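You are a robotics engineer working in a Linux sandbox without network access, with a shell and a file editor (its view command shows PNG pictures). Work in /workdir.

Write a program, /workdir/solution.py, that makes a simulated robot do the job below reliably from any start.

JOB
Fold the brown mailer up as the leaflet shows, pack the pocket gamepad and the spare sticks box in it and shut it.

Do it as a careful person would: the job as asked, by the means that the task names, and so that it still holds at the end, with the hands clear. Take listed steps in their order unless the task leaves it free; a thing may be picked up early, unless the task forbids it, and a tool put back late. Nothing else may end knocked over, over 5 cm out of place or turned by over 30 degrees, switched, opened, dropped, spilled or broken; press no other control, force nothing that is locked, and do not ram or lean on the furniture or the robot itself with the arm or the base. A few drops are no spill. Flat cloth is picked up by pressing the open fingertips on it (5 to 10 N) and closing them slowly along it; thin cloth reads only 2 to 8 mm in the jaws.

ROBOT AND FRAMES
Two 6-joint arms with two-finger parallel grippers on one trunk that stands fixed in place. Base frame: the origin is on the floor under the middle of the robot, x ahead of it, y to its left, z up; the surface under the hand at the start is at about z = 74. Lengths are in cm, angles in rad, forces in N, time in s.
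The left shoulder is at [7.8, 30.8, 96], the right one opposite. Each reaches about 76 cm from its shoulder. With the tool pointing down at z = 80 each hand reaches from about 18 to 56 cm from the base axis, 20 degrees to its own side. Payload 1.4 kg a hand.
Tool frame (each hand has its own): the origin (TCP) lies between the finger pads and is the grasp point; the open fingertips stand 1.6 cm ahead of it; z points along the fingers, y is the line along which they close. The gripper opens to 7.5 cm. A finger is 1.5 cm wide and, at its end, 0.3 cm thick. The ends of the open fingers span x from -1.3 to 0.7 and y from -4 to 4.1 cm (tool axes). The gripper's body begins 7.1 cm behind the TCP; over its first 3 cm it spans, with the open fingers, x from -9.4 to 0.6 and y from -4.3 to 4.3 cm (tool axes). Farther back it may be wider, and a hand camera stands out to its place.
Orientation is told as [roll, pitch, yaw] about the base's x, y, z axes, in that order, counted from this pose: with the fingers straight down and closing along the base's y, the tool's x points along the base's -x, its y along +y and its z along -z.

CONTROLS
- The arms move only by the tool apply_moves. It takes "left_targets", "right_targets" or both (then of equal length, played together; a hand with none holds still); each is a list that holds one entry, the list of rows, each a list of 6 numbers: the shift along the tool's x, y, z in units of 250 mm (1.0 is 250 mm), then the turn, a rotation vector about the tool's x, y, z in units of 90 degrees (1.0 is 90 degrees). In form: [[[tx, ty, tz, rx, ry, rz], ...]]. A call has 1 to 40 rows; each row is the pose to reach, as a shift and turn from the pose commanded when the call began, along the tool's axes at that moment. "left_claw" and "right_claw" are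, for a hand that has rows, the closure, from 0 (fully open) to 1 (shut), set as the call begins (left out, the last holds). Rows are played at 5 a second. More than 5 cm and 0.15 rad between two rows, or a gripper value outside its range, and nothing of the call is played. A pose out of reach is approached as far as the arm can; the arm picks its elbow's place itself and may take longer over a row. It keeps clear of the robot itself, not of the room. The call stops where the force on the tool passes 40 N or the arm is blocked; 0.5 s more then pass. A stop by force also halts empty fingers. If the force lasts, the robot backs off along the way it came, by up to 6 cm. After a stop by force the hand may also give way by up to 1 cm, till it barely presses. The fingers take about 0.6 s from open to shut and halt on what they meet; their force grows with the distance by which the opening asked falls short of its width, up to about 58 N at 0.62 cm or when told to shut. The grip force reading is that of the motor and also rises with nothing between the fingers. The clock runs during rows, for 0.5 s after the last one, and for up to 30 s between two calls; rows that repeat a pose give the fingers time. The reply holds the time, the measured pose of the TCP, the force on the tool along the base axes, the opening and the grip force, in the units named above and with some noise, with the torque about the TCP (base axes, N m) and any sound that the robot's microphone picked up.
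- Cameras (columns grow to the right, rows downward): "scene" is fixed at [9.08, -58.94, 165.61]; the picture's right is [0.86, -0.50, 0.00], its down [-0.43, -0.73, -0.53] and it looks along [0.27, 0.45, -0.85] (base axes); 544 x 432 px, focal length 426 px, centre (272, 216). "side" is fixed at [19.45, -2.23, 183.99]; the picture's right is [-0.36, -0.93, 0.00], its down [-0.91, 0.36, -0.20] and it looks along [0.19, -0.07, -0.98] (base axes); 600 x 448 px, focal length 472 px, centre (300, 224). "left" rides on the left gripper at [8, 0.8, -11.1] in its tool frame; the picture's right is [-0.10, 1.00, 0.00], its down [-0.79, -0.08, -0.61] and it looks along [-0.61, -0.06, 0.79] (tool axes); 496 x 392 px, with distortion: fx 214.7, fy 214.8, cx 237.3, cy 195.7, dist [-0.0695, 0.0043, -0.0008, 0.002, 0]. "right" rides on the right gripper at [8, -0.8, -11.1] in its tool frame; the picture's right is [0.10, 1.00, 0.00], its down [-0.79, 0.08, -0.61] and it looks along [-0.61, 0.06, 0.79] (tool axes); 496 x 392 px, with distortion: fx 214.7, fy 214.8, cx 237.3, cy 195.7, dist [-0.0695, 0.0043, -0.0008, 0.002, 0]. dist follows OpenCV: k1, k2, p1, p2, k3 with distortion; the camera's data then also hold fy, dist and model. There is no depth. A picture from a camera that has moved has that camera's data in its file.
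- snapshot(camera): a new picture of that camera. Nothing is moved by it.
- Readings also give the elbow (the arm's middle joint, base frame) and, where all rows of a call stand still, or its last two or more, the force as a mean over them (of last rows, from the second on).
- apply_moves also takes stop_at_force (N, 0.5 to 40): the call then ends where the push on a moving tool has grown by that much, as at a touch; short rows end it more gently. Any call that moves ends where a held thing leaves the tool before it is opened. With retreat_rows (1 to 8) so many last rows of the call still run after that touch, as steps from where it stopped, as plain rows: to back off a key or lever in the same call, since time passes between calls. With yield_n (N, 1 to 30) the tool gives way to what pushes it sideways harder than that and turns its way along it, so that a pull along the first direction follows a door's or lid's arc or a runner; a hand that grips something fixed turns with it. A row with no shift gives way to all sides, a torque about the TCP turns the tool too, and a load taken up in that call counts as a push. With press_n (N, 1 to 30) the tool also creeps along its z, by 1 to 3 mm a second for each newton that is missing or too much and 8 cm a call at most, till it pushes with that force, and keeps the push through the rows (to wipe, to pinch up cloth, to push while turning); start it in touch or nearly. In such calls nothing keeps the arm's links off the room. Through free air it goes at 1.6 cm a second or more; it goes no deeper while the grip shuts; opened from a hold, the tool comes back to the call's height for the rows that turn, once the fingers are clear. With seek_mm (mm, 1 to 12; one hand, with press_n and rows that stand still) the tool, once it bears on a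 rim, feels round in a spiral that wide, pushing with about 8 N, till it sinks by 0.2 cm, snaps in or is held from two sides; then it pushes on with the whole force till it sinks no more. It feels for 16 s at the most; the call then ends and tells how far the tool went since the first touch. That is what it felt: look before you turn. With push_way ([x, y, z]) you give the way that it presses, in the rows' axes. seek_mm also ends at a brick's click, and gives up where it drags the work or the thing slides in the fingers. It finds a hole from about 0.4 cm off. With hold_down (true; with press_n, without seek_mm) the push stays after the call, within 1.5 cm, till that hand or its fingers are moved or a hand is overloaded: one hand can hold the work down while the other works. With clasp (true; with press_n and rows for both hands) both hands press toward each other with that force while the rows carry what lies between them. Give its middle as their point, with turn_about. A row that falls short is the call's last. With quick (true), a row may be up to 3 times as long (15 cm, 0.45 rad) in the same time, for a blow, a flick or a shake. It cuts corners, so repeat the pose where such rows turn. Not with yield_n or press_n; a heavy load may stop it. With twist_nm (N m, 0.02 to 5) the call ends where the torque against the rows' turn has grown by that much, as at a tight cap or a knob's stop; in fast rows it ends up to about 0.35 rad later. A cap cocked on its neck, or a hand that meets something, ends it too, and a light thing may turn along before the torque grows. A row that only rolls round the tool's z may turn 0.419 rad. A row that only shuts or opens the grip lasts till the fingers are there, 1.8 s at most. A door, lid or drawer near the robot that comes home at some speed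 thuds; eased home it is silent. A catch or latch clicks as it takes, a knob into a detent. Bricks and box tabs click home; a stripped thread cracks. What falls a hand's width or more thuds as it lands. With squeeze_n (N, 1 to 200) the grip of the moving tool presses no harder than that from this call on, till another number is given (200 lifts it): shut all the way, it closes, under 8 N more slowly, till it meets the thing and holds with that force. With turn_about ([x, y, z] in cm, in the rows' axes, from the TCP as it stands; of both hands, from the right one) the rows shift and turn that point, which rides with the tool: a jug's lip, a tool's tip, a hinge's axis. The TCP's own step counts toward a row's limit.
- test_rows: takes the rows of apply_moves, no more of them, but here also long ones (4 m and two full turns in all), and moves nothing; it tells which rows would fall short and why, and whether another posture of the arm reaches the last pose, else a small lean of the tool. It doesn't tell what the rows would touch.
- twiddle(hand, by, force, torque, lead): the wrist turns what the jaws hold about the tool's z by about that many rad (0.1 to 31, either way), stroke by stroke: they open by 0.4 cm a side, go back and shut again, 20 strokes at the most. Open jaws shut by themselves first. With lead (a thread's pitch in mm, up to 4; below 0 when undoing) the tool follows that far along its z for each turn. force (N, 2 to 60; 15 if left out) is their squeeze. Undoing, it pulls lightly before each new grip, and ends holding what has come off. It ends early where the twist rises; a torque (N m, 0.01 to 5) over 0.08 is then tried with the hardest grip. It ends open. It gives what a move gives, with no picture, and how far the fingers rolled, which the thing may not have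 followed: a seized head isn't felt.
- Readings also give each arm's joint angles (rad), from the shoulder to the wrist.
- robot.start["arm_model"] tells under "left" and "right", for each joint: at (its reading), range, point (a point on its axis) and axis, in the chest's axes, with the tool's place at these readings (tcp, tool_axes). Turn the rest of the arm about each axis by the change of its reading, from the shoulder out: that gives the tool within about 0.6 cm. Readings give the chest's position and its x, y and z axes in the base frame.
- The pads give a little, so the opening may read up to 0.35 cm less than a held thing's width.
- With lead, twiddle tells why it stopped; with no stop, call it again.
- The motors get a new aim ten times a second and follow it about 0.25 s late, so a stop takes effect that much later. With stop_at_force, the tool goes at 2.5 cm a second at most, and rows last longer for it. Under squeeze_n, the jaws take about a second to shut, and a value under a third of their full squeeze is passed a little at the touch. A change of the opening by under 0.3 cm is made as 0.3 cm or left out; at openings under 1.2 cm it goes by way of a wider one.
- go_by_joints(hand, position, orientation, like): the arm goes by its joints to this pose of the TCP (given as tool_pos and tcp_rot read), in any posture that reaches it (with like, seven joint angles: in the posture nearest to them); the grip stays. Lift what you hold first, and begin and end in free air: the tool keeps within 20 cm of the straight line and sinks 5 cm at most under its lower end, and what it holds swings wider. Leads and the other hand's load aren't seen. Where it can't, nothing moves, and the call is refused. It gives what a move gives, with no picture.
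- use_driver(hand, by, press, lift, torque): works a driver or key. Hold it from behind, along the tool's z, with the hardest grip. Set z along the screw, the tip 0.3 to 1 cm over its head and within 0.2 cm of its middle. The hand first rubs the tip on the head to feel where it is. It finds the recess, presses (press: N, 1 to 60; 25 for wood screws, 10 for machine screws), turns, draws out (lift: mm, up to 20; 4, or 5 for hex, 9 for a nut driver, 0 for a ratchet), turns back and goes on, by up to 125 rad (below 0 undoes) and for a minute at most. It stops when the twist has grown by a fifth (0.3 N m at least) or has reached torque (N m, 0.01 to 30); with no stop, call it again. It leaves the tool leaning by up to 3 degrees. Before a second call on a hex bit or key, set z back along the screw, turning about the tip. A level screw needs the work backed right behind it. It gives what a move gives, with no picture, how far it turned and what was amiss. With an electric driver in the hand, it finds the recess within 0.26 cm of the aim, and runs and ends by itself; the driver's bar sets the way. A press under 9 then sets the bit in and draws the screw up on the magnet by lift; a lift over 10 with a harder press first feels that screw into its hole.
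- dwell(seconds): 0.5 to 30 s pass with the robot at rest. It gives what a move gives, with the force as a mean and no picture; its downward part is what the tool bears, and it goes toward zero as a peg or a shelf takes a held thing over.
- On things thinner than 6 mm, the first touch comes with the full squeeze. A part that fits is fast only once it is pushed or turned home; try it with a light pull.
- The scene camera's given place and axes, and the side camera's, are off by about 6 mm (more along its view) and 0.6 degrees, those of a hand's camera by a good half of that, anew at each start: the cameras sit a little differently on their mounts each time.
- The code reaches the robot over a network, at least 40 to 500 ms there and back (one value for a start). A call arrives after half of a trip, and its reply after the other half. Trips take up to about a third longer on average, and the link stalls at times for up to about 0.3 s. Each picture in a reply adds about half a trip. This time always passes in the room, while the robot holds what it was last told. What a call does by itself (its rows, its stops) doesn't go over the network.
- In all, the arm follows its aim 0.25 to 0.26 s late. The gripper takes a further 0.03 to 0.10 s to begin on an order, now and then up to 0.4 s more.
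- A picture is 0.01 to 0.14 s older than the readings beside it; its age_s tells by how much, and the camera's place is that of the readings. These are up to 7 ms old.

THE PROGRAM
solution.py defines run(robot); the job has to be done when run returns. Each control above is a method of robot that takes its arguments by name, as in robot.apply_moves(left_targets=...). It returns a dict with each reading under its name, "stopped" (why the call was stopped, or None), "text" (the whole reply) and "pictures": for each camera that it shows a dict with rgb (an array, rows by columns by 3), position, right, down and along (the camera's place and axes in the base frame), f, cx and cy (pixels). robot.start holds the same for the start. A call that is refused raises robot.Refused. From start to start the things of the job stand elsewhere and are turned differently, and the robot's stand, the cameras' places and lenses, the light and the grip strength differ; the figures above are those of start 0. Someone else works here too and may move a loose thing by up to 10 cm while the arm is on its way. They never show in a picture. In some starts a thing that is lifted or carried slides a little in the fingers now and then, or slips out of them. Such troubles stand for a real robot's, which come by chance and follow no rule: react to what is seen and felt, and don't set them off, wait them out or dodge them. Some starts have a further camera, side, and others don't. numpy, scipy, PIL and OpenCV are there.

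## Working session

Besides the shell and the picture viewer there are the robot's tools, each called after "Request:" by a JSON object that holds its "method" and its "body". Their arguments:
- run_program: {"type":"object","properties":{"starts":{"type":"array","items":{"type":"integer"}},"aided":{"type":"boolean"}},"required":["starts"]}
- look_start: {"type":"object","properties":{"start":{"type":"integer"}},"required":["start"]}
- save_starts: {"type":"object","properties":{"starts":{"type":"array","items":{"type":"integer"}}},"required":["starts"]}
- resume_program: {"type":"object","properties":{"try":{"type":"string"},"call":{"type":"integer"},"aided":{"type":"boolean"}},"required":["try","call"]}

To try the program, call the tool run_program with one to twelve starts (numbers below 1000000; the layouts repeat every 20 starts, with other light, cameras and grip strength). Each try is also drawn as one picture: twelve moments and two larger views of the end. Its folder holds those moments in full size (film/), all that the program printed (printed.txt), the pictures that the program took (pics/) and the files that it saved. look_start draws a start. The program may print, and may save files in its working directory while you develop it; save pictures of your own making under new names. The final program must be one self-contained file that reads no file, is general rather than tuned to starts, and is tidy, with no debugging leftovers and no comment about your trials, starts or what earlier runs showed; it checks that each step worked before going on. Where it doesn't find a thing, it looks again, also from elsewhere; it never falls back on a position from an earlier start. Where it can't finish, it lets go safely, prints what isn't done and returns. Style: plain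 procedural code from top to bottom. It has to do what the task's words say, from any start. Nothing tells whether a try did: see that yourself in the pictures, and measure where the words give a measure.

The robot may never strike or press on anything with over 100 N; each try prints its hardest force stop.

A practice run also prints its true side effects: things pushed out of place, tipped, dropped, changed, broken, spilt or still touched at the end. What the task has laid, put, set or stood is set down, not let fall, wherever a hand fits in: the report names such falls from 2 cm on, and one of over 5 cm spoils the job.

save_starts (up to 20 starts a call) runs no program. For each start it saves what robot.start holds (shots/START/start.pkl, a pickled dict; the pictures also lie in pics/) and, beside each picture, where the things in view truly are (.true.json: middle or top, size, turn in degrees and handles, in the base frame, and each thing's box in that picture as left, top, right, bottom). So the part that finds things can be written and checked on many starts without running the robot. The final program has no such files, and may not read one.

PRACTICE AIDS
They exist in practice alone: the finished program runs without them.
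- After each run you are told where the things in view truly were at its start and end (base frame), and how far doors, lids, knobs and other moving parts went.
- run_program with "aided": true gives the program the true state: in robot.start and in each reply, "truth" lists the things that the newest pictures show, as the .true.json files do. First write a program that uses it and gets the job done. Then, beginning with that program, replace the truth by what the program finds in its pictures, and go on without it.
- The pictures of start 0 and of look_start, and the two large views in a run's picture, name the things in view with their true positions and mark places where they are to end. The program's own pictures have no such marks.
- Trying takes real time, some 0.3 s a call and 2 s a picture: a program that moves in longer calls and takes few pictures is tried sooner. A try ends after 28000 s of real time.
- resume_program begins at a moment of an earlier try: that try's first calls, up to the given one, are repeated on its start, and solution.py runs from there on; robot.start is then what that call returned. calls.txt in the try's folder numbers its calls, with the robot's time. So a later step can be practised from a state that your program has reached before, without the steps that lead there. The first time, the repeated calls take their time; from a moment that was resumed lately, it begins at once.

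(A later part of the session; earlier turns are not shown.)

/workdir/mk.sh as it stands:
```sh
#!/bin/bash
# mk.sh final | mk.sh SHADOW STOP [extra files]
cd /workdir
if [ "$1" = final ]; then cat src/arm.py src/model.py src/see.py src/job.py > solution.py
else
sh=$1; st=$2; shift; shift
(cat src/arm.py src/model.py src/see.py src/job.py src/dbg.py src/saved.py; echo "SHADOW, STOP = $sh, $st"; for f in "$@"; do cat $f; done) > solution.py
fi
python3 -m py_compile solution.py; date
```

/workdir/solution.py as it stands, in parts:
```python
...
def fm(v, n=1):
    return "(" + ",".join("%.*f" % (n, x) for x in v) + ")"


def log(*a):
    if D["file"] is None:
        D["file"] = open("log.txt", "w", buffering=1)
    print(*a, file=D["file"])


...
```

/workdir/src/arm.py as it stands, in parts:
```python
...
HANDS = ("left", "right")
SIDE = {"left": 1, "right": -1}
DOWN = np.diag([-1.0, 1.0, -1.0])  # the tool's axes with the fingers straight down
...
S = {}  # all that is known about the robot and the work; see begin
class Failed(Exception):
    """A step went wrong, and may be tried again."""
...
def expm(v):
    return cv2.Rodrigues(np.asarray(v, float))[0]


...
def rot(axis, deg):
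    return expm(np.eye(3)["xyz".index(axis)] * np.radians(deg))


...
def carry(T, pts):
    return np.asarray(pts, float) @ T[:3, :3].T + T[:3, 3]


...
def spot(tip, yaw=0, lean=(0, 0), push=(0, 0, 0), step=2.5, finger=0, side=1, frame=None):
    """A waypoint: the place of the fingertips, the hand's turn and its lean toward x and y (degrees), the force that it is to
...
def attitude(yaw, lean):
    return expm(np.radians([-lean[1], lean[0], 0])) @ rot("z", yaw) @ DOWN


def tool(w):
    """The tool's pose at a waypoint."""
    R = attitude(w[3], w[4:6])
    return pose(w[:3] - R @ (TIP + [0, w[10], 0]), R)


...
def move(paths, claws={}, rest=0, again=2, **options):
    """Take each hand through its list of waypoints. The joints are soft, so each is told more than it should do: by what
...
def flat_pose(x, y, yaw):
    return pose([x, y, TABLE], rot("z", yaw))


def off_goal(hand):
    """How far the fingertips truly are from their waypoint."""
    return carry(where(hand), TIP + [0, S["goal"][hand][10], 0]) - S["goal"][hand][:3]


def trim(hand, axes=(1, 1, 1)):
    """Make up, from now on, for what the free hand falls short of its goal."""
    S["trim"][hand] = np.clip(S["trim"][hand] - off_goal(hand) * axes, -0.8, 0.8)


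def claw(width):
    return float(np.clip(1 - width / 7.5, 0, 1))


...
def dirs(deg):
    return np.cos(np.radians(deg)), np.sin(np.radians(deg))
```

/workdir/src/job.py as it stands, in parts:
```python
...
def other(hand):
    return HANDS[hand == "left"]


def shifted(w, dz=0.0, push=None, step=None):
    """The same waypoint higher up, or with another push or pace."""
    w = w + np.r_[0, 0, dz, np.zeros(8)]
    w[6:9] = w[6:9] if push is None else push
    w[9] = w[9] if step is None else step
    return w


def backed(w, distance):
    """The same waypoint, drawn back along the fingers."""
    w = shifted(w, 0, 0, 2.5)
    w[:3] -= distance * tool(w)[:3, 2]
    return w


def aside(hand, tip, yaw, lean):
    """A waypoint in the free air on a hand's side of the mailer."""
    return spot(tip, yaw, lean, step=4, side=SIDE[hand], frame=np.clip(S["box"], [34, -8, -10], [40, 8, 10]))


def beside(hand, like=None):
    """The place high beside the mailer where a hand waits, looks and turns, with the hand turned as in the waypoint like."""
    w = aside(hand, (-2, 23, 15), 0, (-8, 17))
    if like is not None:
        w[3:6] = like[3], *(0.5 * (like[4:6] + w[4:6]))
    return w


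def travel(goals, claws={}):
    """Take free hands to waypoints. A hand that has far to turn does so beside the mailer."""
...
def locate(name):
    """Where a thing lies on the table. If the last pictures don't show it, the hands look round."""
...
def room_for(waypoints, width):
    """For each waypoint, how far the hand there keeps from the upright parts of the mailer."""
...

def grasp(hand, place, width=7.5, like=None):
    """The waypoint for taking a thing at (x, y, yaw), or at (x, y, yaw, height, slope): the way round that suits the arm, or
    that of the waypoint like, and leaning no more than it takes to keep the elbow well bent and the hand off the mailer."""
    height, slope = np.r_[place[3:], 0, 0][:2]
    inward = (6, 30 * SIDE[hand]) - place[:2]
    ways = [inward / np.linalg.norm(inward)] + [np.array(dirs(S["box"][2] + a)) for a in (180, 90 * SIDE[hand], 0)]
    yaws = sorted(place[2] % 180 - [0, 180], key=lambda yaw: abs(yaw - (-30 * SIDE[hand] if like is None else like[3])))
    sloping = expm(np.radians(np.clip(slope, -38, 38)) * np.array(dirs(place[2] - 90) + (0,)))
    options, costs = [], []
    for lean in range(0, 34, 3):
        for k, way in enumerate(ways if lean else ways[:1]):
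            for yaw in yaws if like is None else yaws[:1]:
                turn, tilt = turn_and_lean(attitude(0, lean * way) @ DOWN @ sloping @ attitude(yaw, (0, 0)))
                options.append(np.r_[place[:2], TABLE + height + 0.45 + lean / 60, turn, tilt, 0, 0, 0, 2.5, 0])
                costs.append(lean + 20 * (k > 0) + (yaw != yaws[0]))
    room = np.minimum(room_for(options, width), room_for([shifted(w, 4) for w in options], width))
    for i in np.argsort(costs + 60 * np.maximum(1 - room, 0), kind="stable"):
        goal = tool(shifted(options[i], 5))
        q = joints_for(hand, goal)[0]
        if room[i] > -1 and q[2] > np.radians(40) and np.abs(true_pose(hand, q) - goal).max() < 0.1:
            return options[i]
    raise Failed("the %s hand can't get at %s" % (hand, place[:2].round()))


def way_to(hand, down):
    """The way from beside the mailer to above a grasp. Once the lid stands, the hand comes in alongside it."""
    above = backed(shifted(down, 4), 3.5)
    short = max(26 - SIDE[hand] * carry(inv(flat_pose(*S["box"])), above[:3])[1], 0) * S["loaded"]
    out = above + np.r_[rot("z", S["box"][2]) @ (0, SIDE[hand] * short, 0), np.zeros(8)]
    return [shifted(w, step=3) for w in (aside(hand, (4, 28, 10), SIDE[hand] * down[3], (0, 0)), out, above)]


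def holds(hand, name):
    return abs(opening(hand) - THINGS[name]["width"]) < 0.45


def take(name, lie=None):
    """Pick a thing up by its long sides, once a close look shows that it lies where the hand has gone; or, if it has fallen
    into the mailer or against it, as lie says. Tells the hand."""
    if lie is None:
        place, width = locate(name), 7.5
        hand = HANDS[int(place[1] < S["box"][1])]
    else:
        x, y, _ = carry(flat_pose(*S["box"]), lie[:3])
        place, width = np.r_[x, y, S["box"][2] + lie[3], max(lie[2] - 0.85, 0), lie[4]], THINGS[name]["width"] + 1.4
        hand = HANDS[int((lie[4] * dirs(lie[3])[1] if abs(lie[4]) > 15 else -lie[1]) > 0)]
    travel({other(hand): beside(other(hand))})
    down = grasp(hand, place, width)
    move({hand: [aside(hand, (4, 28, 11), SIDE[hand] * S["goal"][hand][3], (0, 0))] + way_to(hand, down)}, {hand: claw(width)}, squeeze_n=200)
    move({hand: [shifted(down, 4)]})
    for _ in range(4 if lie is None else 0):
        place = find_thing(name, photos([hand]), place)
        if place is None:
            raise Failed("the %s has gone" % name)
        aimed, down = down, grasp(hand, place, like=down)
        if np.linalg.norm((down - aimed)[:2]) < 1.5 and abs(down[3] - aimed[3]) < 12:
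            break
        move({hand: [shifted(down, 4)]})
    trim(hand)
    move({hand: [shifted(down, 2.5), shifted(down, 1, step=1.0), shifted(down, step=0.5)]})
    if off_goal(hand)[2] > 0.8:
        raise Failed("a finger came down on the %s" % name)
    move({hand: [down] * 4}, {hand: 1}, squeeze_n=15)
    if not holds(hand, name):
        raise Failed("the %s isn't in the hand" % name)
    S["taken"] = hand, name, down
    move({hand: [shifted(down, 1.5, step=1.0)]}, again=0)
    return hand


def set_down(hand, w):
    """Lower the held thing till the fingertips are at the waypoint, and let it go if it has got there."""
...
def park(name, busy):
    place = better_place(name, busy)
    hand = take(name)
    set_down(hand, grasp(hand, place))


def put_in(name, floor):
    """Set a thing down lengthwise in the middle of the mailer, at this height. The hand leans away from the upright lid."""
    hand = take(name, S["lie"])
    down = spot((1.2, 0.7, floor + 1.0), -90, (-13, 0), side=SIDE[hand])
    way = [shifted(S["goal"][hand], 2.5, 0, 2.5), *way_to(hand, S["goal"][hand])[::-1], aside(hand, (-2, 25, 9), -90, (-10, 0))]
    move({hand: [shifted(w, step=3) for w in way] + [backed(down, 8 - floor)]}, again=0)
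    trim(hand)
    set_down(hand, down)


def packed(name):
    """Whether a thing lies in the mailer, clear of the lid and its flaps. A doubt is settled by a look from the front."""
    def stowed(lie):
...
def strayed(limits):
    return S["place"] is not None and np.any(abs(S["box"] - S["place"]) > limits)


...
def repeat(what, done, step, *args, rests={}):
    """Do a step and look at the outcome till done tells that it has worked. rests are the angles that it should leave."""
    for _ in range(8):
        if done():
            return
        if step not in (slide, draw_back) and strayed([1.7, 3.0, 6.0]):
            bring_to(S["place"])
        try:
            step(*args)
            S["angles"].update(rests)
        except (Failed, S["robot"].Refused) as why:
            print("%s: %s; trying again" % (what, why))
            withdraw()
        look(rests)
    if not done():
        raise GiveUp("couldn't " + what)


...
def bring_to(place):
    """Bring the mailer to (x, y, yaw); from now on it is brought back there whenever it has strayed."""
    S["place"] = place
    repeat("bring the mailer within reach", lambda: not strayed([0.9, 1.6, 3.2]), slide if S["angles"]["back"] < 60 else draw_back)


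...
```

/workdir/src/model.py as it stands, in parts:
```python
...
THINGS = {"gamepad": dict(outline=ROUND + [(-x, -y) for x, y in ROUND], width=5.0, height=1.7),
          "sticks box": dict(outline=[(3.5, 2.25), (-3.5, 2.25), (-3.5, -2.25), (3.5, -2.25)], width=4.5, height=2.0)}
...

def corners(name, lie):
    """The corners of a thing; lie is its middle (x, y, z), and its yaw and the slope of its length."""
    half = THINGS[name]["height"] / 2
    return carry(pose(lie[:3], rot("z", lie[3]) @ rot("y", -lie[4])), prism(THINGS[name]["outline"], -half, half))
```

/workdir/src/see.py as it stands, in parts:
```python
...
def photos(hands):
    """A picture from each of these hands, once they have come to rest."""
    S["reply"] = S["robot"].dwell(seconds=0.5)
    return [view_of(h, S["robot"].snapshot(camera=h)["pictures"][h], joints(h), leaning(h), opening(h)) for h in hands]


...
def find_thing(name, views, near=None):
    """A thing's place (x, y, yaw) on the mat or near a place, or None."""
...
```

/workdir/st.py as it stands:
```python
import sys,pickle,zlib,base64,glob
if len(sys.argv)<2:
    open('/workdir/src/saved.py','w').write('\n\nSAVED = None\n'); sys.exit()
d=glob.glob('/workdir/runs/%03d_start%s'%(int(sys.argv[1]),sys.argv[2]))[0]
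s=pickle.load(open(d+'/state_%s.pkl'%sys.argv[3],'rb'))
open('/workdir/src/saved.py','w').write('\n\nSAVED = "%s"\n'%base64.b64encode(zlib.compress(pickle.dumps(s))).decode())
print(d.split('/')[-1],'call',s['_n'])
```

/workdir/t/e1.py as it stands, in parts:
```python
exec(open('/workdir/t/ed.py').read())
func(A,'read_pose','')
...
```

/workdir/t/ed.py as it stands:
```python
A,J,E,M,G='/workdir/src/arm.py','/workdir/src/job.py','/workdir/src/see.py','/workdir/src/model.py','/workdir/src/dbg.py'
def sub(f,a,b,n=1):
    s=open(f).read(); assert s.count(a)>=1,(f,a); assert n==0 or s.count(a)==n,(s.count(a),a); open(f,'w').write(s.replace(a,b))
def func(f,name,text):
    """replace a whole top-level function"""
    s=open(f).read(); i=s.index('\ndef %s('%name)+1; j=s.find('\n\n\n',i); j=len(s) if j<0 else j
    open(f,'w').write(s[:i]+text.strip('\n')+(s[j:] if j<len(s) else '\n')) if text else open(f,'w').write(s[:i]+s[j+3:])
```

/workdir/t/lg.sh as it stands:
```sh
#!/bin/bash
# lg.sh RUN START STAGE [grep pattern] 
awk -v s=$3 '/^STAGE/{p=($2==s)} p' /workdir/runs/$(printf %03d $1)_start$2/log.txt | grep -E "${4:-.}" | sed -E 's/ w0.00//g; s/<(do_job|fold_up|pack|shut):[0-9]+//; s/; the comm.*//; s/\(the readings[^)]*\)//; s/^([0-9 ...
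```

```bash
cd /workdir; (W=190 t/lg.sh 80 21 15 "LIE|GRASP|BOX|GAM|STI|TRY|NESTED|THING"; W=190 t/lg.sh 80 21 16 "LIE|GRASP|BOX|GAM|STI|TRY|NESTED|THING") | head -110
```

```text
 LIE gamepad [0, 1] None true (13.4,29.9,.8,108.1,.0)
 TRY 1
 THING gamepad [0, 1] near=False floor=0.0 -> None true (51.4,25.9,74.8,-72.0,.0)
 THING gamepad [2, 3] near=False floor=0.0 -> (51.3,25.8,107.7) true (51.4,25.9,74.8,-72.0,.0)
 GRASP left (51.3,25.8,107.7) (51.3,25.8,74.5,-72.3,0,-.0) (5.8,5.8)
 THING gamepad [4] near=True floor=0.0 -> (51.4,26.1,108.5) true (51.4,25.9,74.8,-72.0,.0)
 GRASP left (51.4,26.1,108.5) (51.4,26.1,74.5,-71.5,0,-.0) (6.1,6.2)
17 take:945<put_in:1734 GAM(51.3,25.8,76.3,-71.0,1.0) | l(13.3,30.0,1.6) off(-.1,-.2,-.4) F(7,-2,-1) w4.96 
18 put_in:1738 GAM(37.0,9.6,83.0,-91.0,10.0) back=89 front=89 | l(-1.0,13.8,8.6) off(-.2,-.2,-.3) F(-3,4,0) w4.96 
19 put_in:1739 BOX(37.9,-4.4,.0,.0) err(.1,.4,-.1) GAM(36.9,12.2,74.8,-89.0,.0) | l(-1.0,13.8,8.6) off(-.2,-.2,-.3) F(-2,4,0) w5.57 
 LIE gamepad [5, 6] (-1.0,16.4,.8,90.0,.0) true (-1.0,16.6,.8,90.8,.0)
 LIE gamepad [5, 6, 7] (-1.0,16.4,.7,90.0,-1.4) true (-1.0,16.6,.8,90.8,.0)
 TRY 2
 GRASP left (36.9,12.0,90.2,.0,-1.4) (36.9,12.0,74.5,90.2,0,1.4) (2.1,2.0)
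38 take:945<put_in:1734 GAM(36.7,12.2,76.3,-89.0,.0) | l(-1.3,16.4,1.9) off(-.3,.0,-.1) F(0,1,-3) w5.02 
39 put_in:1738 GAM(36.7,5.7,83.3,92.0,10.0) | l(-1.1,10.2,8.8) off(0,.1,-.1) F(-3,5,0) w4.99 
40 put_in:1739 GAM(36.6,12.3,74.8,90.0,.0) | l(-1.1,10.2,8.9) off(.0,.1,0) F(-1,3,-1) w5.60 
 LIE gamepad [8, 9] (-1.2,16.7,.8,85.6,-6.0) true (-1.2,16.8,.8,89.4,.0)
 LIE gamepad [8, 9, 10] (-1.1,16.7,.7,88.2,-2.9) true (-1.2,16.8,.8,89.4,.0)
 TRY 3
 GRASP left (36.7,12.3,88.8,.0,-2.9) (36.7,12.3,74.5,88.8,.1,2.9) (2.5,2.2)
59 take:945<put_in:1734 GAM(36.6,12.3,76.3,90.0,.0) | l(-1.3,16.5,1.8) off(-.1,-.2,-.2) F(0,-1,-3) w4.99 
60 put_in:1738 GAM(36.7,3.0,83.3,-89.0,11.0) | l(-1.1,7.4,8.7) off(-.2,-.3,-.2) F(-3,4,-1) w4.99 
61 put_in:1739 GAM(37.0,.1,78.4,-90.0,35.0) | l(-1.1,7.4,8.7) off(-.2,-.3,-.2) F(0,1,0) w5.57 
 LIE gamepad [11, 12] (-.8,4.6,4.4,91.8,34.4) true (-.9,4.6,4.4,89.6,35.0)
 LIE gamepad [11, 12, 13] (-.8,4.6,4.4,90.1,34.6) true (-.9,4.6,4.4,89.6,35.0)
 TRY 4
 GRASP right (37.1,.1,90.5,3.5,34.6) (37.1,.1,78.2,93.3,-7.1,-43.0) (-.1,1.5)
80 take:945<put_in:1734 GAM(37.0,-.1,79.5,-90.0,34.0) | r(-.8,4.4,5.4) off(.1,-.2,-.3) F(-1,0,-2) w5.15 
81 put_in:1738 GAM(37.4,-9.3,83.1,-96.0,9.0) | r(-.6,-4.8,8.9) off(.1,.2,.1) F(1,0,-1) w5.15 
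82 put_in:1739 GAM(37.4,-8.9,78.4,-96.0,35.0) | r(-.5,-4.8,9.0) off(.1,.2,.1) F(0,-0,0) w5.66 
 LIE gamepad [14, 15] (-.6,-4.5,4.2,82.5,-34.4) true (-.5,-4.3,4.4,83.6,35.0)
 LIE gamepad [14, 15, 16] (-.6,-4.5,4.4,83.1,-34.6) true (-.5,-4.3,4.4,83.6,35.0)
 TRY 5
 GRASP left (37.3,-9.1,83.5,3.6,-34.6) (37.3,-9.1,78.2,-100.2,-6.6,34.3) (.3,1.1)
101 take:945<put_in:1734 GAM(37.0,-8.5,79.1,-97.0,33.0) | l(-.8,-4.2,5.0) off(-.2,.3,-.7) F(0,-1,-3) w5.18 
102 put_in:1738 GAM(36.9,-1.2,83.1,-85.0,7.0) | l(-.8,3.3,8.8) off(-.1,.1,0) F(-3,6,-1) w5.18 
103 put_in:1739 GAM(36.9,-1.5,75.1,-88.0,.0) | l(-.8,3.3,8.8) off(-.2,.1,0) F(-1,2,-1) w5.57 
 LIE gamepad [17, 18] (-1.1,3.5,1.2,88.7,-4.4) true (-.9,3.1,1.1,91.9,.0)
 LIE gamepad [17, 18, 19] (-1.1,3.1,1.2,90.0,-2.9) true (-.9,3.1,1.1,91.9,.0)
 TRY 6
 GRASP left (36.7,-1.5,90.1,.4,-2.9) (36.7,-1.5,75.3,-89.9,0,26.9) (-.6,.8)
122 take:945<put_in:991 BOX(37.3,-3.6,.0,3.0) err(.6,-1.0,.1) GAM(36.4,-.7,76.0,-89.0,3.0) lid=-2 | l(-1.3,3.4,2.2) off(-.2,.3,-.6) F(0,1,-3) w4.96 
123 put_in:994<put_in:1733 BOX(40.7,-18.3,14.0,.0) err(-2.8,13.7,-13.9) GAM(36.9,-3.1,82.6,-83.0,30.0) lid=0 | l(-1.0,.9,8.5) off(-.5,.2,-.3) F(-3,7,-1) w4.96 
124 set_down:952<put_in:996 BOX(41.1,-19.3,14.0,.0) err(-3.2,14.7,-13.9) GAM(39.0,-3.5,77.4,-84.0,27.0) | l(1.1,.5,3.3) off(.3,-.2,.5) F(-1,1,2) w4.96 
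125 set_down:954<put_in:996 GAM(39.1,-3.2,75.5,-89.0,11.0) | l(1.2,.9,1.6) off(.0,.2,.3) F(0,1,2) w4.96 
126 set_down:958<put_in:996 GAM(39.1,-3.2,74.8,-88.0,.0) | l(1.5,.7,1.7) off(.3,.0,.4) F(-2,1,-1) w5.57 
 LIE gamepad [20, 21] (1.9,15.9,.6,79.3,2.3) true (1.9,16.4,.8,77.9,.0)
 LIE gamepad [20, 21, 22] (1.9,16.2,.8,76.2,-.8) true (1.9,16.4,.8,77.9,.0)
 TRY 7
 NESTED bring the mailer within reach (41.2,-19.6,14.1)
139 take_hold:1174<hold:1191 BOX(41.3,-19.6,14.0,.0) err(-.1,.0,.1) | l(5.7,7.7,11.7) off(.2,0,.2) F(-3,3,1) w0.22 
144 hold:1193<draw_back:1200 BOX(41.1,-19.3,15.0,2.0) err(.3,-.2,-.3) | l(5.3,8.3,11.7) off(-.2,0,-.6) F(1,-1,-2) w0.22 
145 hold:1195<draw_back:1200 BOX(38.3,-3.2,1.0,.0) err(-.1,-.3,-1.0) GAM(37.7,12.8,74.8,-80.0,.0) | l(5.6,7.9,11.6) off(.1,.1,.1) F(0,2,8) w0.22 
149 release:1153<draw_back:1201 BOX(38.8,-3.3,.0,1.0) err(-.3,.3,1.2) | l(5.9,7.4,11.9) off(.4,.2,.4) F(-2,-1,-2) w0.22 
 GRASP left (40.7,12.8,77.0,.0,-.8) (40.7,12.8,74.7,76.9,-10.6,6.2) (1.2,1.0)
 LIE gamepad [27, 28] (-1.1,16.0,.8,95.6,-4.6) true (-1.0,16.0,.8,98.8,.0)
 LIE gamepad [27, 28, 29] (-1.0,16.0,.8,97.5,-3.0) true (-1.0,16.0,.8,98.8,.0)
 TRY 8
 GRASP left (37.8,12.6,98.7,.0,-3.0) (37.8,12.6,74.6,-81.5,-8.3,7.3) (1.0,1.0)
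179 take:945<put_in:991 GAM(37.5,12.7,76.3,-80.0,1.0) | l(-1.3,16.0,2.0) off(-.3,.0,-.1) F(0,1,-2) w5.06 
180 put_in:994<put_in:1733 GAM(38.6,-2.8,83.0,-86.0,10.0) | l(-.4,.5,8.7) off(.1,-.2,-.1) F(1,-1,0) w5.06 
181 set_down:952<put_in:996 GAM(39.6,-2.6,77.0,-86.0,10.0) | l(.5,.7,2.7) off(-.3,.0,-.1) F(0,-1,1) w5.06 
182 set_down:954<put_in:996 GAM(40.2,-2.6,75.5,-88.0,6.0) | l(1.1,.7,1.2) off(-.1,0,-.1) F(0,0,3) w5.06 
 LIE gamepad [30, 31] (1.2,.8,1.2,91.2,.7) true (1.2,.9,1.1,91.4,.0)
 LIE sticks box [30, 31] None true (14.4,-28.7,1.0,58.4,.0)
 TRY 1
 THING sticks box [30, 31] near=False floor=0.0 -> None true (53.9,-32.0,75.0,-121.0,.0)
 THING sticks box [32, 33] near=False floor=0.0 -> (54.1,-32.0,59.7) true (53.9,-32.0,75.0,-121.0,.0)
 GRASP right (54.1,-32.0,59.7) (54.1,-32.0,74.5,59.7,0,-.0) (6.6,8.9)
 THING sticks box [34] near=True floor=0.0 -> (54.3,-31.9,59.2) true (53.9,-32.0,75.0,-121.0,.0)
 GRASP right (54.3,-31.9,59.2) (54.3,-31.9,74.5,59.2,0,-.0) (6.7,9.0)
200 take:945<put_in:1734 STI(54.0,-31.9,76.7,-121.0,.0) | r(14.8,-28.7,1.8) off(.0,-.1,-.2) F(3,-1,-1) w4.42 
201 put_in:1738 STI(38.8,-15.6,83.7,-89.0,11.0) | r(-.4,-12.1,8.8) off(.2,-.1,-.1) F(-2,-3,0) w4.42 
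202 put_in:1739 STI(39.9,-22.0,75.0,100.0,180.0) | r(-.5,-12.1,8.7) off(.2,-.1,-.2) F(-2,-1,0) w5.12 
 LIE sticks box [35, 36] None true (.5,-18.6,1.0,99.4,180.0)
 TRY 2
 THING sticks box [35, 36] near=False floor=0.0 -> None true (39.9,-22.0,75.0,100.0,180.0)
 THING sticks box [37, 38] near=False floor=0.0 -> (40.1,-22.0,100.4) true (39.9,-22.0,75.0,100.0,180.0)
 GRASP right (40.1,-22.0,100.4) (40.1,-22.0,74.5,-79.6,0,-.0) (3.0,3.0)
 THING sticks box [39] near=True floor=0.0 -> (40.0,-22.1,100.4) true (39.9,-22.0,75.0,100.0,180.0)
 GRASP right (40.0,-22.1,100.4) (40.0,-22.1,74.5,-79.6,0,-.0) (3.1,3.1)
223 take:945<put_in:1734 STI(40.4,-22.0,76.8,100.0,179.0) | r(1.0,-18.7,2.3) off(.4,0,.3) F(5,1,-1) w4.42 
224 put_in:1738 STI(39.0,-12.4,83.2,-89.0,168.0) | r(-.3,-9.0,9.0) off(.2,0,.1) F(-3,-4,0) w4.42 
225 put_in:1739 STI(39.6,-11.0,77.8,93.0,90.0) | r(-.3,-9.0,9.1) off(.3,.0,.2) F(-2,-2,0) w5.12 
 LIE sticks box [40, 41] (.8,-8.0,4.3,101.9,-9.0) true (.5,-7.5,3.8,103.8,90.0)
 LIE sticks box [40, 41, 42] (.6,-7.6,3.6,95.6,89.3) true (.5,-7.5,3.8,103.8,90.0)
 TRY 3
 LIE sticks box [43, 44] (.9,-8.3,4.4,102.5,-4.4) true (.3,-7.6,3.8,103.2,90.0)
 LIE sticks box [43, 44, 45] (.4,-8.2,3.8,92.5,78.7) true (.3,-7.6,3.8,103.2,90.0)
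 TRY 4
 LIE sticks box [46, 47] (.8,-8.2,4.5,102.5,-3.0) true (.5,-7.6,3.8,103.2,90.0)
 LIE sticks box [46, 47, 48] (.4,-8.2,3.8,100.0,78.0) true (.5,-7.6,3.8,103.2,90.0)
 TRY 5
 LIE sticks box [49, 50] (.8,-8.2,4.4,102.5,-4.6) true (.3,-7.6,3.8,103.5,90.0)
 LIE sticks box [49, 50, 51] (.4,-7.7,3.7,96.3,-91.4) true (.3,-7.6,3.8,103.5,90.0)
 TRY 6
 GRASP left (39.7,-11.1,96.8,2.8,-91.4) (39.7,-11.1,77.4,-86.3,-12.1,38.0) (.3,.8)
277 take:945<put_in:1734 STI(39.3,-10.7,79.0,-166.0,91.0) | l(.2,-7.3,4.3) off(-.2,.4,-.6) F(0,1,-2) w4.48 
278 put_in:1738 BOX(39.6,-5.6,3.0,.0) err(-.4,2.2,-2.5) GAM(40.8,-4.5,75.1,-86.0,.0) STI(38.3,3.4,83.3,-99.0,129.0) | l(-.7,7.2,8.7) off(-.1,.4,-.2) F(-3,3,1) w4.48 
279 put_in:1739 STI(38.5,1.5,79.3,-33.0,92.0) | l(-.7,7.1,8.8) off(-.1,.4,-.1) F(-1,3,0) w5.06 
 LIE sticks box [52, 53] None true (-.9,7.0,5.3,144.7,92.0)
 TRY 7
 THING sticks box [52, 53] near=False floor=0.0 -> None true (38.5,1.5,79.3,-33.0,92.0)
 THING sticks box [54, 55] near=False floor=0.0 -> None true (38.5,1.5,79.3,-33.0,92.0)
 THING sticks box [56, 57] near=False floor=0.0 -> None true (38.5,1.5,79.3,-33.0,92.0)
 THING sticks box [58, 59] near=False floor=0.0 -> None true (38.5,1.5,79.3,-33.0,92.0)
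```

```bash
cd /workdir && python3 - <<'E'
exec(open('/workdir/t/ed.py').read())
func(J,'take','''
def take(name, lie=None):
    """Pick a thing up by its long sides, once a close look shows that it lies where the hand has gone; or, if it has fallen
    into the mailer or against it, as lie says. Tells the hand, and how far that must lean to its camera to hold the thing level."""
    if lie is None:
        place, height, slope, width = locate(name), 0, 0, 7.5
        hand = HANDS[int(place[1] < S["box"][1])]
    else:
        place = np.r_[carry(flat_pose(*S["box"]), lie[:3])[:2], S["box"][2] + lie[3]]
        height, slope, width = max(lie[2] - 0.85, 0), lie[4], THINGS[name]["width"] + 1.4
        hand = HANDS[int((slope * dirs(lie[3])[1] if abs(slope) > 15 else -lie[1]) > 0)]
    travel({other(hand): beside(other(hand))})
    down = grasp(hand, place, height, slope, width)
    way = [aside(hand, (4, 28, 11), SIDE[hand] * S["goal"][hand][3], (0, 0)), *way_to(hand, down), shifted(down, 4)]
    move({hand: way}, {hand: claw(width)}, squeeze_n=200)
    for _ in range(4 if lie is None else 0):
        place = find_thing(name, photos([hand]), place)
        if place is None:
            raise Failed("the %s has gone" % name)
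        aimed, down = down, grasp(hand, place, like=down)
        if np.linalg.norm((down - aimed)[:2]) < 1.5 and abs(down[3] - aimed[3]) < 12:
            break
        move({hand: [shifted(down, 4)]})
    trim(hand)
    move({hand: [shifted(down, 2.5), shifted(down, 1, step=1.0), shifted(down, step=0.5)]})
    if off_goal(hand)[2] > 0.8:
        raise Failed("a finger came down on the %s" % name)
    move({hand: [down] * 4}, {hand: 1}, squeeze_n=15)
    if not holds(hand, name):
        raise Failed("the %s isn't in the hand" % name)
    S["taken"] = hand, name, down
    move({hand: [shifted(down, 1.5, step=1.0)]}, again=0)
    x, _, z = tool(down)[:3, :3].T @ lengthwise(place[2], slope)[:, 0]
    return hand, -np.degrees(np.arctan(z / x))
''')
sub(J,'''def grasp(hand, place, width=7.5, like=None):
    """The waypoint for taking a thing at (x, y, yaw), or at (x, y, yaw, height, slope): the way round that suits the arm, or
    that of the waypoint like, and leaning no more than it takes to keep the elbow well bent and the hand off the mailer."""
    height, slope = np.r_[place[3:], 0, 0][:2]
''','''def grasp(hand, place, height=0.0, slope=0.0, width=7.5, like=None):
    """The waypoint for taking a thing at (x, y, yaw): the way round that suits the arm, or that of the waypoint like, and
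    leaning no more than it takes to keep the elbow well bent and the hand off the mailer."""
''')
sub(J,'''    sloping = expm(np.radians(np.clip(slope, -38, 38)) * np.array(dirs(place[2] - 90) + (0,)))
''','''    square_on = lengthwise(place[2], np.clip(slope, -38, 38))
''')
sub(J,'attitude(0, lean * way) @ DOWN @ sloping @ attitude(yaw, (0, 0))','attitude(0, lean * way) @ DOWN @ square_on @ attitude(yaw - place[2], (0, 0))')
sub(M,'''def corners(name, lie):''','''def lengthwise(yaw, slope):
    """The axes of a thing whose length points this way and rises at this slope."""
    return rot("z", yaw) @ rot("y", -slope)


def corners(name, lie):''')
sub(M,'rot("z", lie[3]) @ rot("y", -lie[4])','lengthwise(*lie[3:])')
sub(M,'its middle (x, y, z), and its yaw and the slope of its length.','its middle (x, y, z), its yaw and its slope.')
sub(J,'''    hand = take(name)
    set_down(hand, grasp''','''    hand, _ = take(name)
    set_down(hand, grasp''')
func(J,'put_in','''
def put_in(name, floor):
    """Set a thing down lengthwise in the middle of the mailer, at this height. The hand leans away from the upright lid."""
    hand, level = take(name, S["lie"])
    level = np.clip(level, -8, 30)
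    down = spot((1.2, 0.7, floor + 1.0), -90, (-13, level), side=SIDE[hand])
    above = shifted(backed(down, 3), 5 - floor) - np.r_[rot("z", S["box"][2]) @ (1.1, 0, 0), np.zeros(8)]
    way = [shifted(S["goal"][hand], 2.5, 0, 2.5), *way_to(hand, S["goal"][hand])[::-1], aside(hand, (-2, 25, 9), -90, (-10, level))]
    move({hand: [shifted(w, step=3) for w in way] + [above]}, again=0)
    trim(hand)
    set_down(hand, down)
''')
sub(J,'''        if done():
            return
        if step not in (slide, draw_back) and strayed([1.7, 3.0, 6.0]):
            bring_to(S["place"])
''','''        if step not in (slide, draw_back) and strayed([1.7, 3.0, 6.0]):
            bring_to(S["place"])
        if done():
            return
''')
E
grep -n "above = shifted(backed(down, 3)" src/job.py
```

```text
267:    above = shifted(backed(down, 3), 5 - floor) - np.r_[rot("z", S["box"][2]) @ (1.1, 0, 0), np.zeros(8)]
```

```bash
cd /workdir && python3 - <<'E'
exec(open('/workdir/t/ed.py').read())
func(J,'put_in','''
def put_in(name, floor):
    """Set a thing down lengthwise in the middle of the mailer, at this height. The hand leans away from the upright lid."""
    hand, level = take(name, S["lie"])
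    at = lambda *tip: spot(tip, -90, (-13, np.clip(level, -8, 22)), step=3, side=SIDE[hand])
    move({hand: [shifted(S["goal"][hand], 2.5, 0, 2.5), *way_to(hand, S["goal"][hand])[::-1], at(-2, 25, 9), at(-0.4, 0.7, 8.9)]}, again=0)
    trim(hand)
    set_down(hand, at(1.2, 0.7, floor + 1.0))
''')
E
cat > t/x_drop.py <<'E'


DROPS = {"gamepad": [20.0, 6.0, 1.5], "sticks box": [15, 10.5, 3.5]}
_put_in = put_in


def put_in(name, floor):
    if not DROPS[name]:
        return _put_in(name, floor)
    hand, level = take(name, S["lie"])
    y = DROPS[name].pop(0)
    at = lambda *tip: spot(tip, -90, (-13, np.clip(level, -8, 22)), step=3, side=SIDE[hand])
    move({hand: [shifted(S["goal"][hand], 2.5, 0, 2.5), *way_to(hand, S["goal"][hand])[::-1], at(-2, 25, 9), at(-0.4 - 1.6 * y / 25, y, 8.9)]}, again=0)
    move({hand: [S["goal"][hand]] * 3}, {hand: claw(THINGS[name]["width"] + 0.6)})
    S["taken"] = None
    raise Failed("test drop")


_grasp = grasp


def grasp(hand, place, height=0.0, slope=0.0, width=7.5, like=None):
    w = _grasp(hand, place, height, slope, width, like)
    log("  GRASP", hand, fm(place), fm(w[:6]), fm(room_for([w, shifted(w, 4)], width)))
    return w
E
python3 st.py 77 34 15; ./mk.sh 0 99 t/x_drop.py
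```

```text
077_start34 call 303
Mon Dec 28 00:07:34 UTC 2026
```

Request:
{"method": "resume_program", "body": {"try": "077_start34", "call": 303, "aided": true}}

```text
start 34: the program ran to its end; ended at 939 s after 242 calls; force stops 0; side effects: pk pad was dropped, not set down; pocket gamepad was let fall 8 cm into its place; picture: runs/081_start34/film.png
truly, at the start (base frame, cm): brown mailer middle [32.4, 6.5, 74.1], turned -100.0 degrees; pocket gamepad middle [48.9, 26.4, 74.8], turned -73.0 degrees; brown mailer inside top [32.8, 6.5, 74.3], turned -100.0 degrees; spare sticks box middle [49.4, -21.7, 75.0], turned -83.0 degrees; battery cell middle [46.3, -44.4, 74.9], turned -90.0 degrees; battery cell middle [50.3, -44.4, 74.9], turned -90.0 degrees; inner parts tray middle [51.5, -44.4, 74.4], turned -90.0 degrees; speaker middle [53.7, -44.4, 74.9], turned -90.0 degrees; lower shell middle [48.1, -62.0, 75.8], turned -90.0 degrees; rumble motor middle [57.1, -41.8, 75.4], turned -90.0 degrees; rumble motor middle [57.1, -47.0, 75.4], turned -90.0 degrees; brown mailer right inner wall middle [29.1, -13.1, 74.1], turned to 0.0 degrees (shut 90.0, open 0.0); brown mailer left inner wall middle [35.7, 26.2, 74.1], turned to 0.0 degrees (shut 90.0, open 0.0); brown mailer left wall top middle [35.1, 22.8, 74.1], turned to 0.0 degrees (shut 90.0, open 0.0); brown mailer left front ear middle [25.8, 19.8, 74.1], turned to -0.0 degrees (shut 90.0, open 0.0); brown mailer right wall top middle [29.7, -9.7, 74.1], turned to 0.0 degrees (shut 90.0, open 0.0)
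truly, at the end (base frame, cm): brown mailer middle [38.3, 0.1, 74.1], turned -90.0 degrees; pocket gamepad middle [37.9, -1.6, 75.1], turned -90.0 degrees; brown mailer inside top [38.7, 0.1, 74.3], turned -90.0 degrees; spare sticks box middle [41.4, -0.6, 76.3], turned 90.0 degrees; brown mailer left lid wing middle [44.1, 11.1, 86.0], turned to 0.0 degrees (shut 90.0, open 0.0); brown mailer right lid wing middle [44.0, -10.9, 86.0], turned to 0.3 degrees (shut 90.0, open 0.0); brown mailer left wall top middle [38.3, 9.6, 80.5], turned to 81.1 degrees (shut 90.0, open 0.0); brown mailer right wall top middle [38.3, -9.4, 80.5], turned to 81.5 degrees (shut 90.0, open 0.0); brown mailer left outer wall middle [38.3, 10.0, 77.3], turned to 89.6 degrees (shut 90.0, open 0.0); brown mailer left front ear middle [35.2, 9.6, 77.2], turned to 89.5 degrees (shut 90.0, open 0.0); brown mailer left inner wall middle [38.3, 9.3, 77.5], turned to 98.2 degrees (shut 90.0, open 0.0); brown mailer right outer wall middle [38.3, -9.7, 77.3], turned to 89.6 degrees (shut 90.0, open 0.0); brown mailer left back ear middle [41.5, 9.6, 77.2], turned to 89.5 degrees (shut 90.0, open 0.0); brown mailer right front ear middle [35.2, -9.4, 77.2], turned to 89.5 degrees (shut 90.0, open 0.0); brown mailer right inner wall middle [38.3, -9.0, 77.5], turned to 97.8 degrees (shut 90.0, open 0.0); brown mailer right back ear middle [41.5, -9.4, 77.2], turned to 89.5 degrees (shut 90.0, open 0.0)
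truly, parts that move: brown mailer right inner wall turns from 90 (shut) to 0 (open) degrees: 0 at the start, -0.1 to 109.9 on the way, 97.8 at the end; brown mailer left inner wall turns from 90 (shut) to 0 (open) degrees: 0 at the start, 0 to 111.5 on the way, 98.2 at the end; brown mailer left wall top turns from 90 (shut) to 0 (open) degrees: 0 at the start, -0.9 to 97.1 on the way, 81.1 at the end; brown mailer left front ear turns from 90 (shut) to 0 (open) degrees: -0 at the start, -28.4 to 145.6 on the way, 89.5 at the end; brown mailer right wall top turns from 90 (shut) to 0 (open) degrees: 0 at the start, 0 to 99 on the way, 81.5 at the end; brown mailer right outer wall turns from 90 (shut) to 0 (open) degrees: -0 at the start, -0 to 90.4 on the way, 89.6 at the end; brown mailer right back ear turns from 90 (shut) to 0 (open) degrees: 0 at the start, -1.8 to 160.4 on the way, 89.5 at the end; brown mailer right front ear turns from 90 (shut) to 0 (open) degrees: -0 at the start, -28.4 to 146.2 on the way, 89.5 at the end
pack the gamepad: test drop; trying again
pack the gamepad: test drop; trying again
pack the gamepad: test drop; trying again
stage 15 pack the gamepad took 3
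pack the sticks box: test drop; trying again
pack the sticks box: the sticks box isn't in the hand; trying again
pack the sticks box: the sticks box isn't in the hand; trying again
pack the sticks box: test drop; trying again
pack the sticks box: test drop; trying again
stage 16 re-placed
pack the sticks box: the right hand can't get at [42. -1.]; trying again
pack the sticks box: the right hand can't get at [42. -1.]; trying again
Stopped: couldn't pack the sticks box. Still to do: pack it, shut it.
```

```bash
cd /workdir; (W=170 t/lg.sh 81 34 15 "LIE|GRASP|BOX|GAM|STI|TRY|NESTED"; W=170 t/lg.sh 81 34 16 "LIE|GRASP|BOX|GAM|STI|TRY|NESTED") | head -90
```

```text
 LIE gamepad [0, 1] None true (8.8,27.2,.8,108.9,.0)
 TRY 1
 GRASP left (49.0,26.6,106.0) (49.0,26.6,74.5,-74.0,0,-.0) (2.8,2.8)
 GRASP left (48.8,26.6,106.6) (48.8,26.6,74.5,-73.4,0,-.0) (2.8,2.8)
12 take:949<put_in:1738 GAM(48.7,26.4,76.0,-73.0,1.0) | l(8.3,27.5,1.5) off(-.4,.2,-.5) F(0,-2,-3) w4.96 
13 put_in:1741 GAM(37.7,19.4,83.3,-92.0,12.0) | l(-2.2,20.1,8.7) off(-.5,.1,-.2) F(-3,3,-1) w4.96 
14 put_in:1742 GAM(33.6,20.8,74.8,-65.0,.0) | l(-2.1,19.9,8.7) off(-.4,0,-.2) F(-2,2,-1) w5.56 
 LIE gamepad [3, 4] None true (-6.2,21.1,.8,116.9,.0)
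 TRY 2
 GRASP left (33.3,21.1,114.5) (33.3,21.1,74.5,-65.5,0,-.0) (3.0,3.0)
 GRASP left (33.5,21.0,115.2) (33.5,21.0,74.5,-64.8,0,-.0) (2.9,2.9)
30 take:949<put_in:1738 GAM(33.8,20.7,76.5,-65.0,.0) | l(-6.2,21.3,2.0) off(.1,.0,.0) F(2,-1,-3) w4.96 
31 put_in:1741 GAM(38.4,5.4,83.4,-93.0,13.0) back=90 front=89 | l(-.9,6.1,8.9) off(-.1,.1,0) F(-2,4,-2) w4.96 
32 put_in:1742 GAM(38.5,4.1,78.5,-93.0,35.0) | l(-.8,6.0,9.0) off(0,.0,.1) F(-1,1,0) w5.56 
 LIE gamepad [6, 7] (-.8,4.7,4.4,91.3,34.6) true (-.9,4.6,4.5,89.3,35.0)
 LIE gamepad [6, 7, 8] (-.7,4.8,4.3,90.0,33.7) true (-.9,4.6,4.5,89.3,35.0)
 TRY 3
 GRASP right (38.7,4.3,87.7) (38.7,4.3,78.1,90.2,-8.5,-42.5) (-.1,1.4)
50 take:949<put_in:1738 GAM(38.5,3.8,79.7,-93.0,35.0) | r(-1.0,4.4,5.1) off(-.3,-.4,-.5) F(0,1,-3) w5.16 
51 put_in:1741 GAM(38.7,-2.0,83.1,-97.0,6.0) | r(-.5,-1.6,8.6) off(.0,-.1,-.3) F(-3,-4,-1) w5.16 
52 put_in:1742 GAM(38.9,-2.0,75.1,-95.0,.0) | r(-.5,-1.6,8.7) off(.0,-.1,-.2) F(-1,-2,0) w5.56 
 LIE gamepad [9, 10] (-.2,-1.1,1.2,86.8,-3.0) true (-.3,-1.6,1.1,87.3,.0)
 LIE sticks box [9, 10] None true (12.3,-23.4,1.0,104.3,.0)
 TRY 1
 GRASP right (50.7,-24.1,102.3) (50.7,-24.1,74.5,102.3,0,-.0) (1.6,1.6)
 GRASP right (50.7,-23.9,101.9) (50.7,-23.9,74.5,101.9,0,-.0) (1.4,1.4)
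72 take:949<put_in:1738 STI(50.5,-24.2,76.5,-78.0,1.0) | r(12.2,-23.3,1.5) off(-.1,-.2,-.4) F(-1,-1,-3) w4.40 
73 put_in:1741 STI(37.0,-15.8,83.6,-93.0,12.0) | r(-1.4,-15.5,8.6) off(-.1,-.5,-.3) F(-3,-3,-1) w4.40 
74 put_in:1742 STI(39.3,-16.5,76.2,-90.0,90.0) | r(-1.4,-15.4,8.6) off(-.1,-.4,-.3) F(-1,-1,0) w5.12 
 LIE sticks box [14, 15] (1.5,-15.4,1.5,150.6,54.7) true (.8,-15.9,2.2,92.3,90.0)
 LIE sticks box [14, 15, 16] (2.1,-15.5,.9,100.0,7.4) true (.8,-15.9,2.2,92.3,90.0)
 TRY 2
 GRASP right (40.6,-16.2,97.7) (40.6,-16.2,74.5,-82.3,1.0,-7.4) (1.6,1.2)
91 take:945<put_in:1738 STI(40.4,-16.3,76.3,-82.0,91.0) | r(1.8,-15.6,.1) off(-.3,-.1,-.3) F(-1,0,0) w1.92 
 LIE sticks box [17, 18] (2.2,-15.5,2.0,130.0,30.0) true (1.7,-15.6,2.2,100.3,90.0)
 LIE sticks box [17, 18, 19] (2.7,-15.4,1.6,106.3,6.0) true (1.7,-15.6,2.2,100.3,90.0)
 TRY 3
 GRASP right (41.3,-16.1,104.0) (41.3,-16.1,75.6,105.3,-20.7,-14.7) (1.5,1.2)
111 let_go:803<withdraw:1413 STI(38.1,-16.8,75.0,-76.0,.0) | r(.2,-17.3,8.3) off(0,-.0,.3) F(2,2,0) w3.44 
 LIE sticks box [20, 21] (-.4,-16.2,1.4,111.9,12.0) true (-.4,-16.2,1.0,106.5,.0)
 LIE sticks box [20, 21, 22] (-.3,-16.2,1.1,111.3,9.1) true (-.4,-16.2,1.0,106.5,.0)
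 TRY 4
 GRASP right (38.2,-16.8,108.8) (38.2,-16.8,74.8,109.1,.2,-9.8) (1.5,1.3)
126 take:949<put_in:1738 STI(38.2,-16.7,76.8,-73.0,1.0) | r(-.1,-16.2,2.5) off(.2,.0,.2) F(0,0,-1) w4.48 
127 put_in:1741 STI(37.5,-10.8,83.3,-96.0,14.0) | r(-1.1,-10.5,8.9) off(0,-.0,.0) F(-4,-4,0) w4.48 
128 put_in:1742 STI(39.4,-13.9,77.5,92.0,90.0) | r(-1.1,-10.4,9.0) off(.0,.1,.1) F(-2,-3,0) w5.04 
 LIE sticks box [23, 24] (2.3,-11.0,1.0,55.0,45.0) true (.8,-13.3,3.5,94.5,90.0)
 LIE sticks box [23, 24, 25] (.9,-13.1,3.3,89.8,90.0) true (.8,-13.3,3.5,94.5,90.0)
 TRY 5
 GRASP right (39.5,-13.7,87.3) (39.5,-13.7,76.9,-92.7,-1.8,-38.0) (1.9,1.4)
146 take:949<put_in:1738 STI(39.6,-13.8,79.3,-18.0,90.0) | r(1.0,-13.3,4.6) off(.1,-.2,.2) F(0,0,-3) w4.44 
148 put_in:1741 BOX(41.5,6.9,-10.0,.0) err(-2.3,-7.5,7.5) GAM(41.0,5.1,75.1,-101.0,.0) STI(38.5,-5.4,83.0,79.0,34.0) | r(-.4,-4.1,8.8) off(.2,-.6,-.1) F(-4,-3,1) w4.44 
149 put_in:1742 STI(39.2,-8.2,75.0,96.0,.0) | r(-.4,-4.1,8.8) off(.2,-.6,-.1) F(-1,-1,1) w5.12 
 NESTED bring the mailer within reach (41.7,6.8,-9.2)
162 take_hold:1178<hold:1195 BOX(41.8,6.8,-10.0,.0) err(-.1,0,.8) | l(5.6,7.7,11.7) off(.1,-.1,.2) F(-4,-1,0) w0.24 
167 hold:1197<draw_back:1204 BOX(42.8,7.6,-9.0,2.0) err(-.6,-.5,.4) GAM(42.2,5.9,75.6,-100.0,2.0) | l(5.7,8.5,12.1) off(.2,.2,-.2) F(-6,-2,-1) w0.24 
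168 hold:1199<draw_back:1204 BOX(38.5,-.1,.0,.0) err(-.3,-.3,.0) GAM(38.2,-1.8,75.1,-91.0,.0) STI(37.6,-13.6,75.0,90.0,.0) | l(5.6,8.0,11.8) off(.1,.2,.3) F(0,1,10) w0.24
172 release:1157<draw_back:1205 BOX(39.0,-.1,.0,1.0) err(-.3,.4,.8) GAM(38.7,-1.9,75.3,-92.0,1.0) | l(5.5,7.1,11.9) off(.3,-.1,.4) F(3,0,-1) w0.24 
188 hold:1197<draw_back:1204 BOX(39.4,1.0,2.0,2.0) err(-.2,-.8,-.9) GAM(39.1,-.7,75.5,-90.0,2.0) | l(5.5,8.9,11.7) off(-.1,.6,-.6) F(4,0,-1) w0.24 
189 hold:1199<draw_back:1204 BOX(38.3,.1,.0,.0) err(-.1,-.5,.0) GAM(38.0,-1.7,75.1,-91.0,.0) | l(5.5,8.3,11.3) off(0,.5,-.2) F(0,2,10) w0.24 
 LIE sticks box [34, 35] (-.9,-13.9,1.7,101.9,29.3) true (-.8,-13.6,1.0,89.8,.0)
 LIE sticks box [34, 35, 36] (-.8,-13.6,1.2,102.6,23.3) true (-.8,-13.6,1.0,89.8,.0)
 TRY 6
 GRASP right (37.7,-13.6,102.8) (37.7,-13.6,74.8,103.4,2.6,-24.1) (1.2,1.1)
209 take:949<put_in:996 STI(37.6,-13.6,76.8,92.0,.0) | r(-.7,-13.5,2.6) off(.0,.1,.2) F(0,-1,-3) w4.80 
210 put_in:998<put_in:1737 STI(38.0,-.5,83.4,76.0,24.0) | r(-.5,-.6,9.1) off(-.1,.1,.2) F(-4,-5,0) w4.72 
211 set_down:957<put_in:1000 STI(39.2,-.7,78.7,76.0,24.0) | r(.8,-.9,4.3) off(0,-.1,-.1) F(0,1,2) w4.72 
212 set_down:959<put_in:1000 STI(39.8,-.6,77.2,89.0,5.0) | r(1.4,-.7,2.9) off(.2,0,-.1) F(0,1,3) w4.56 
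213 set_down:963<put_in:1000 STI(41.4,-.6,76.3,90.0,32.0) | r(1.6,-.8,3.0) off(.4,-.1,0) F(0,-1,-1) w5.04 
 LIE sticks box [37, 38] (2.8,-1.7,2.6,178.2,48.0) true (2.9,-.7,2.3,89.5,32.0)
 LIE sticks box [37, 38, 39] (3.2,-.9,2.1,170.0,42.0) true (2.9,-.7,2.3,89.5,32.0)
 TRY 7
 LIE sticks box [40, 41] (2.1,-2.8,3.4,197.5,60.0) true (2.9,-.7,2.3,89.5,32.0)
 LIE sticks box [40, 41, 42] (3.3,-1.0,2.0,169.3,41.3) true (2.9,-.7,2.3,89.5,32.0)
 TRY 8
 LIE sticks box [43, 44] None true (2.9,-.7,2.3,89.5,32.0)
 TRY 9
```

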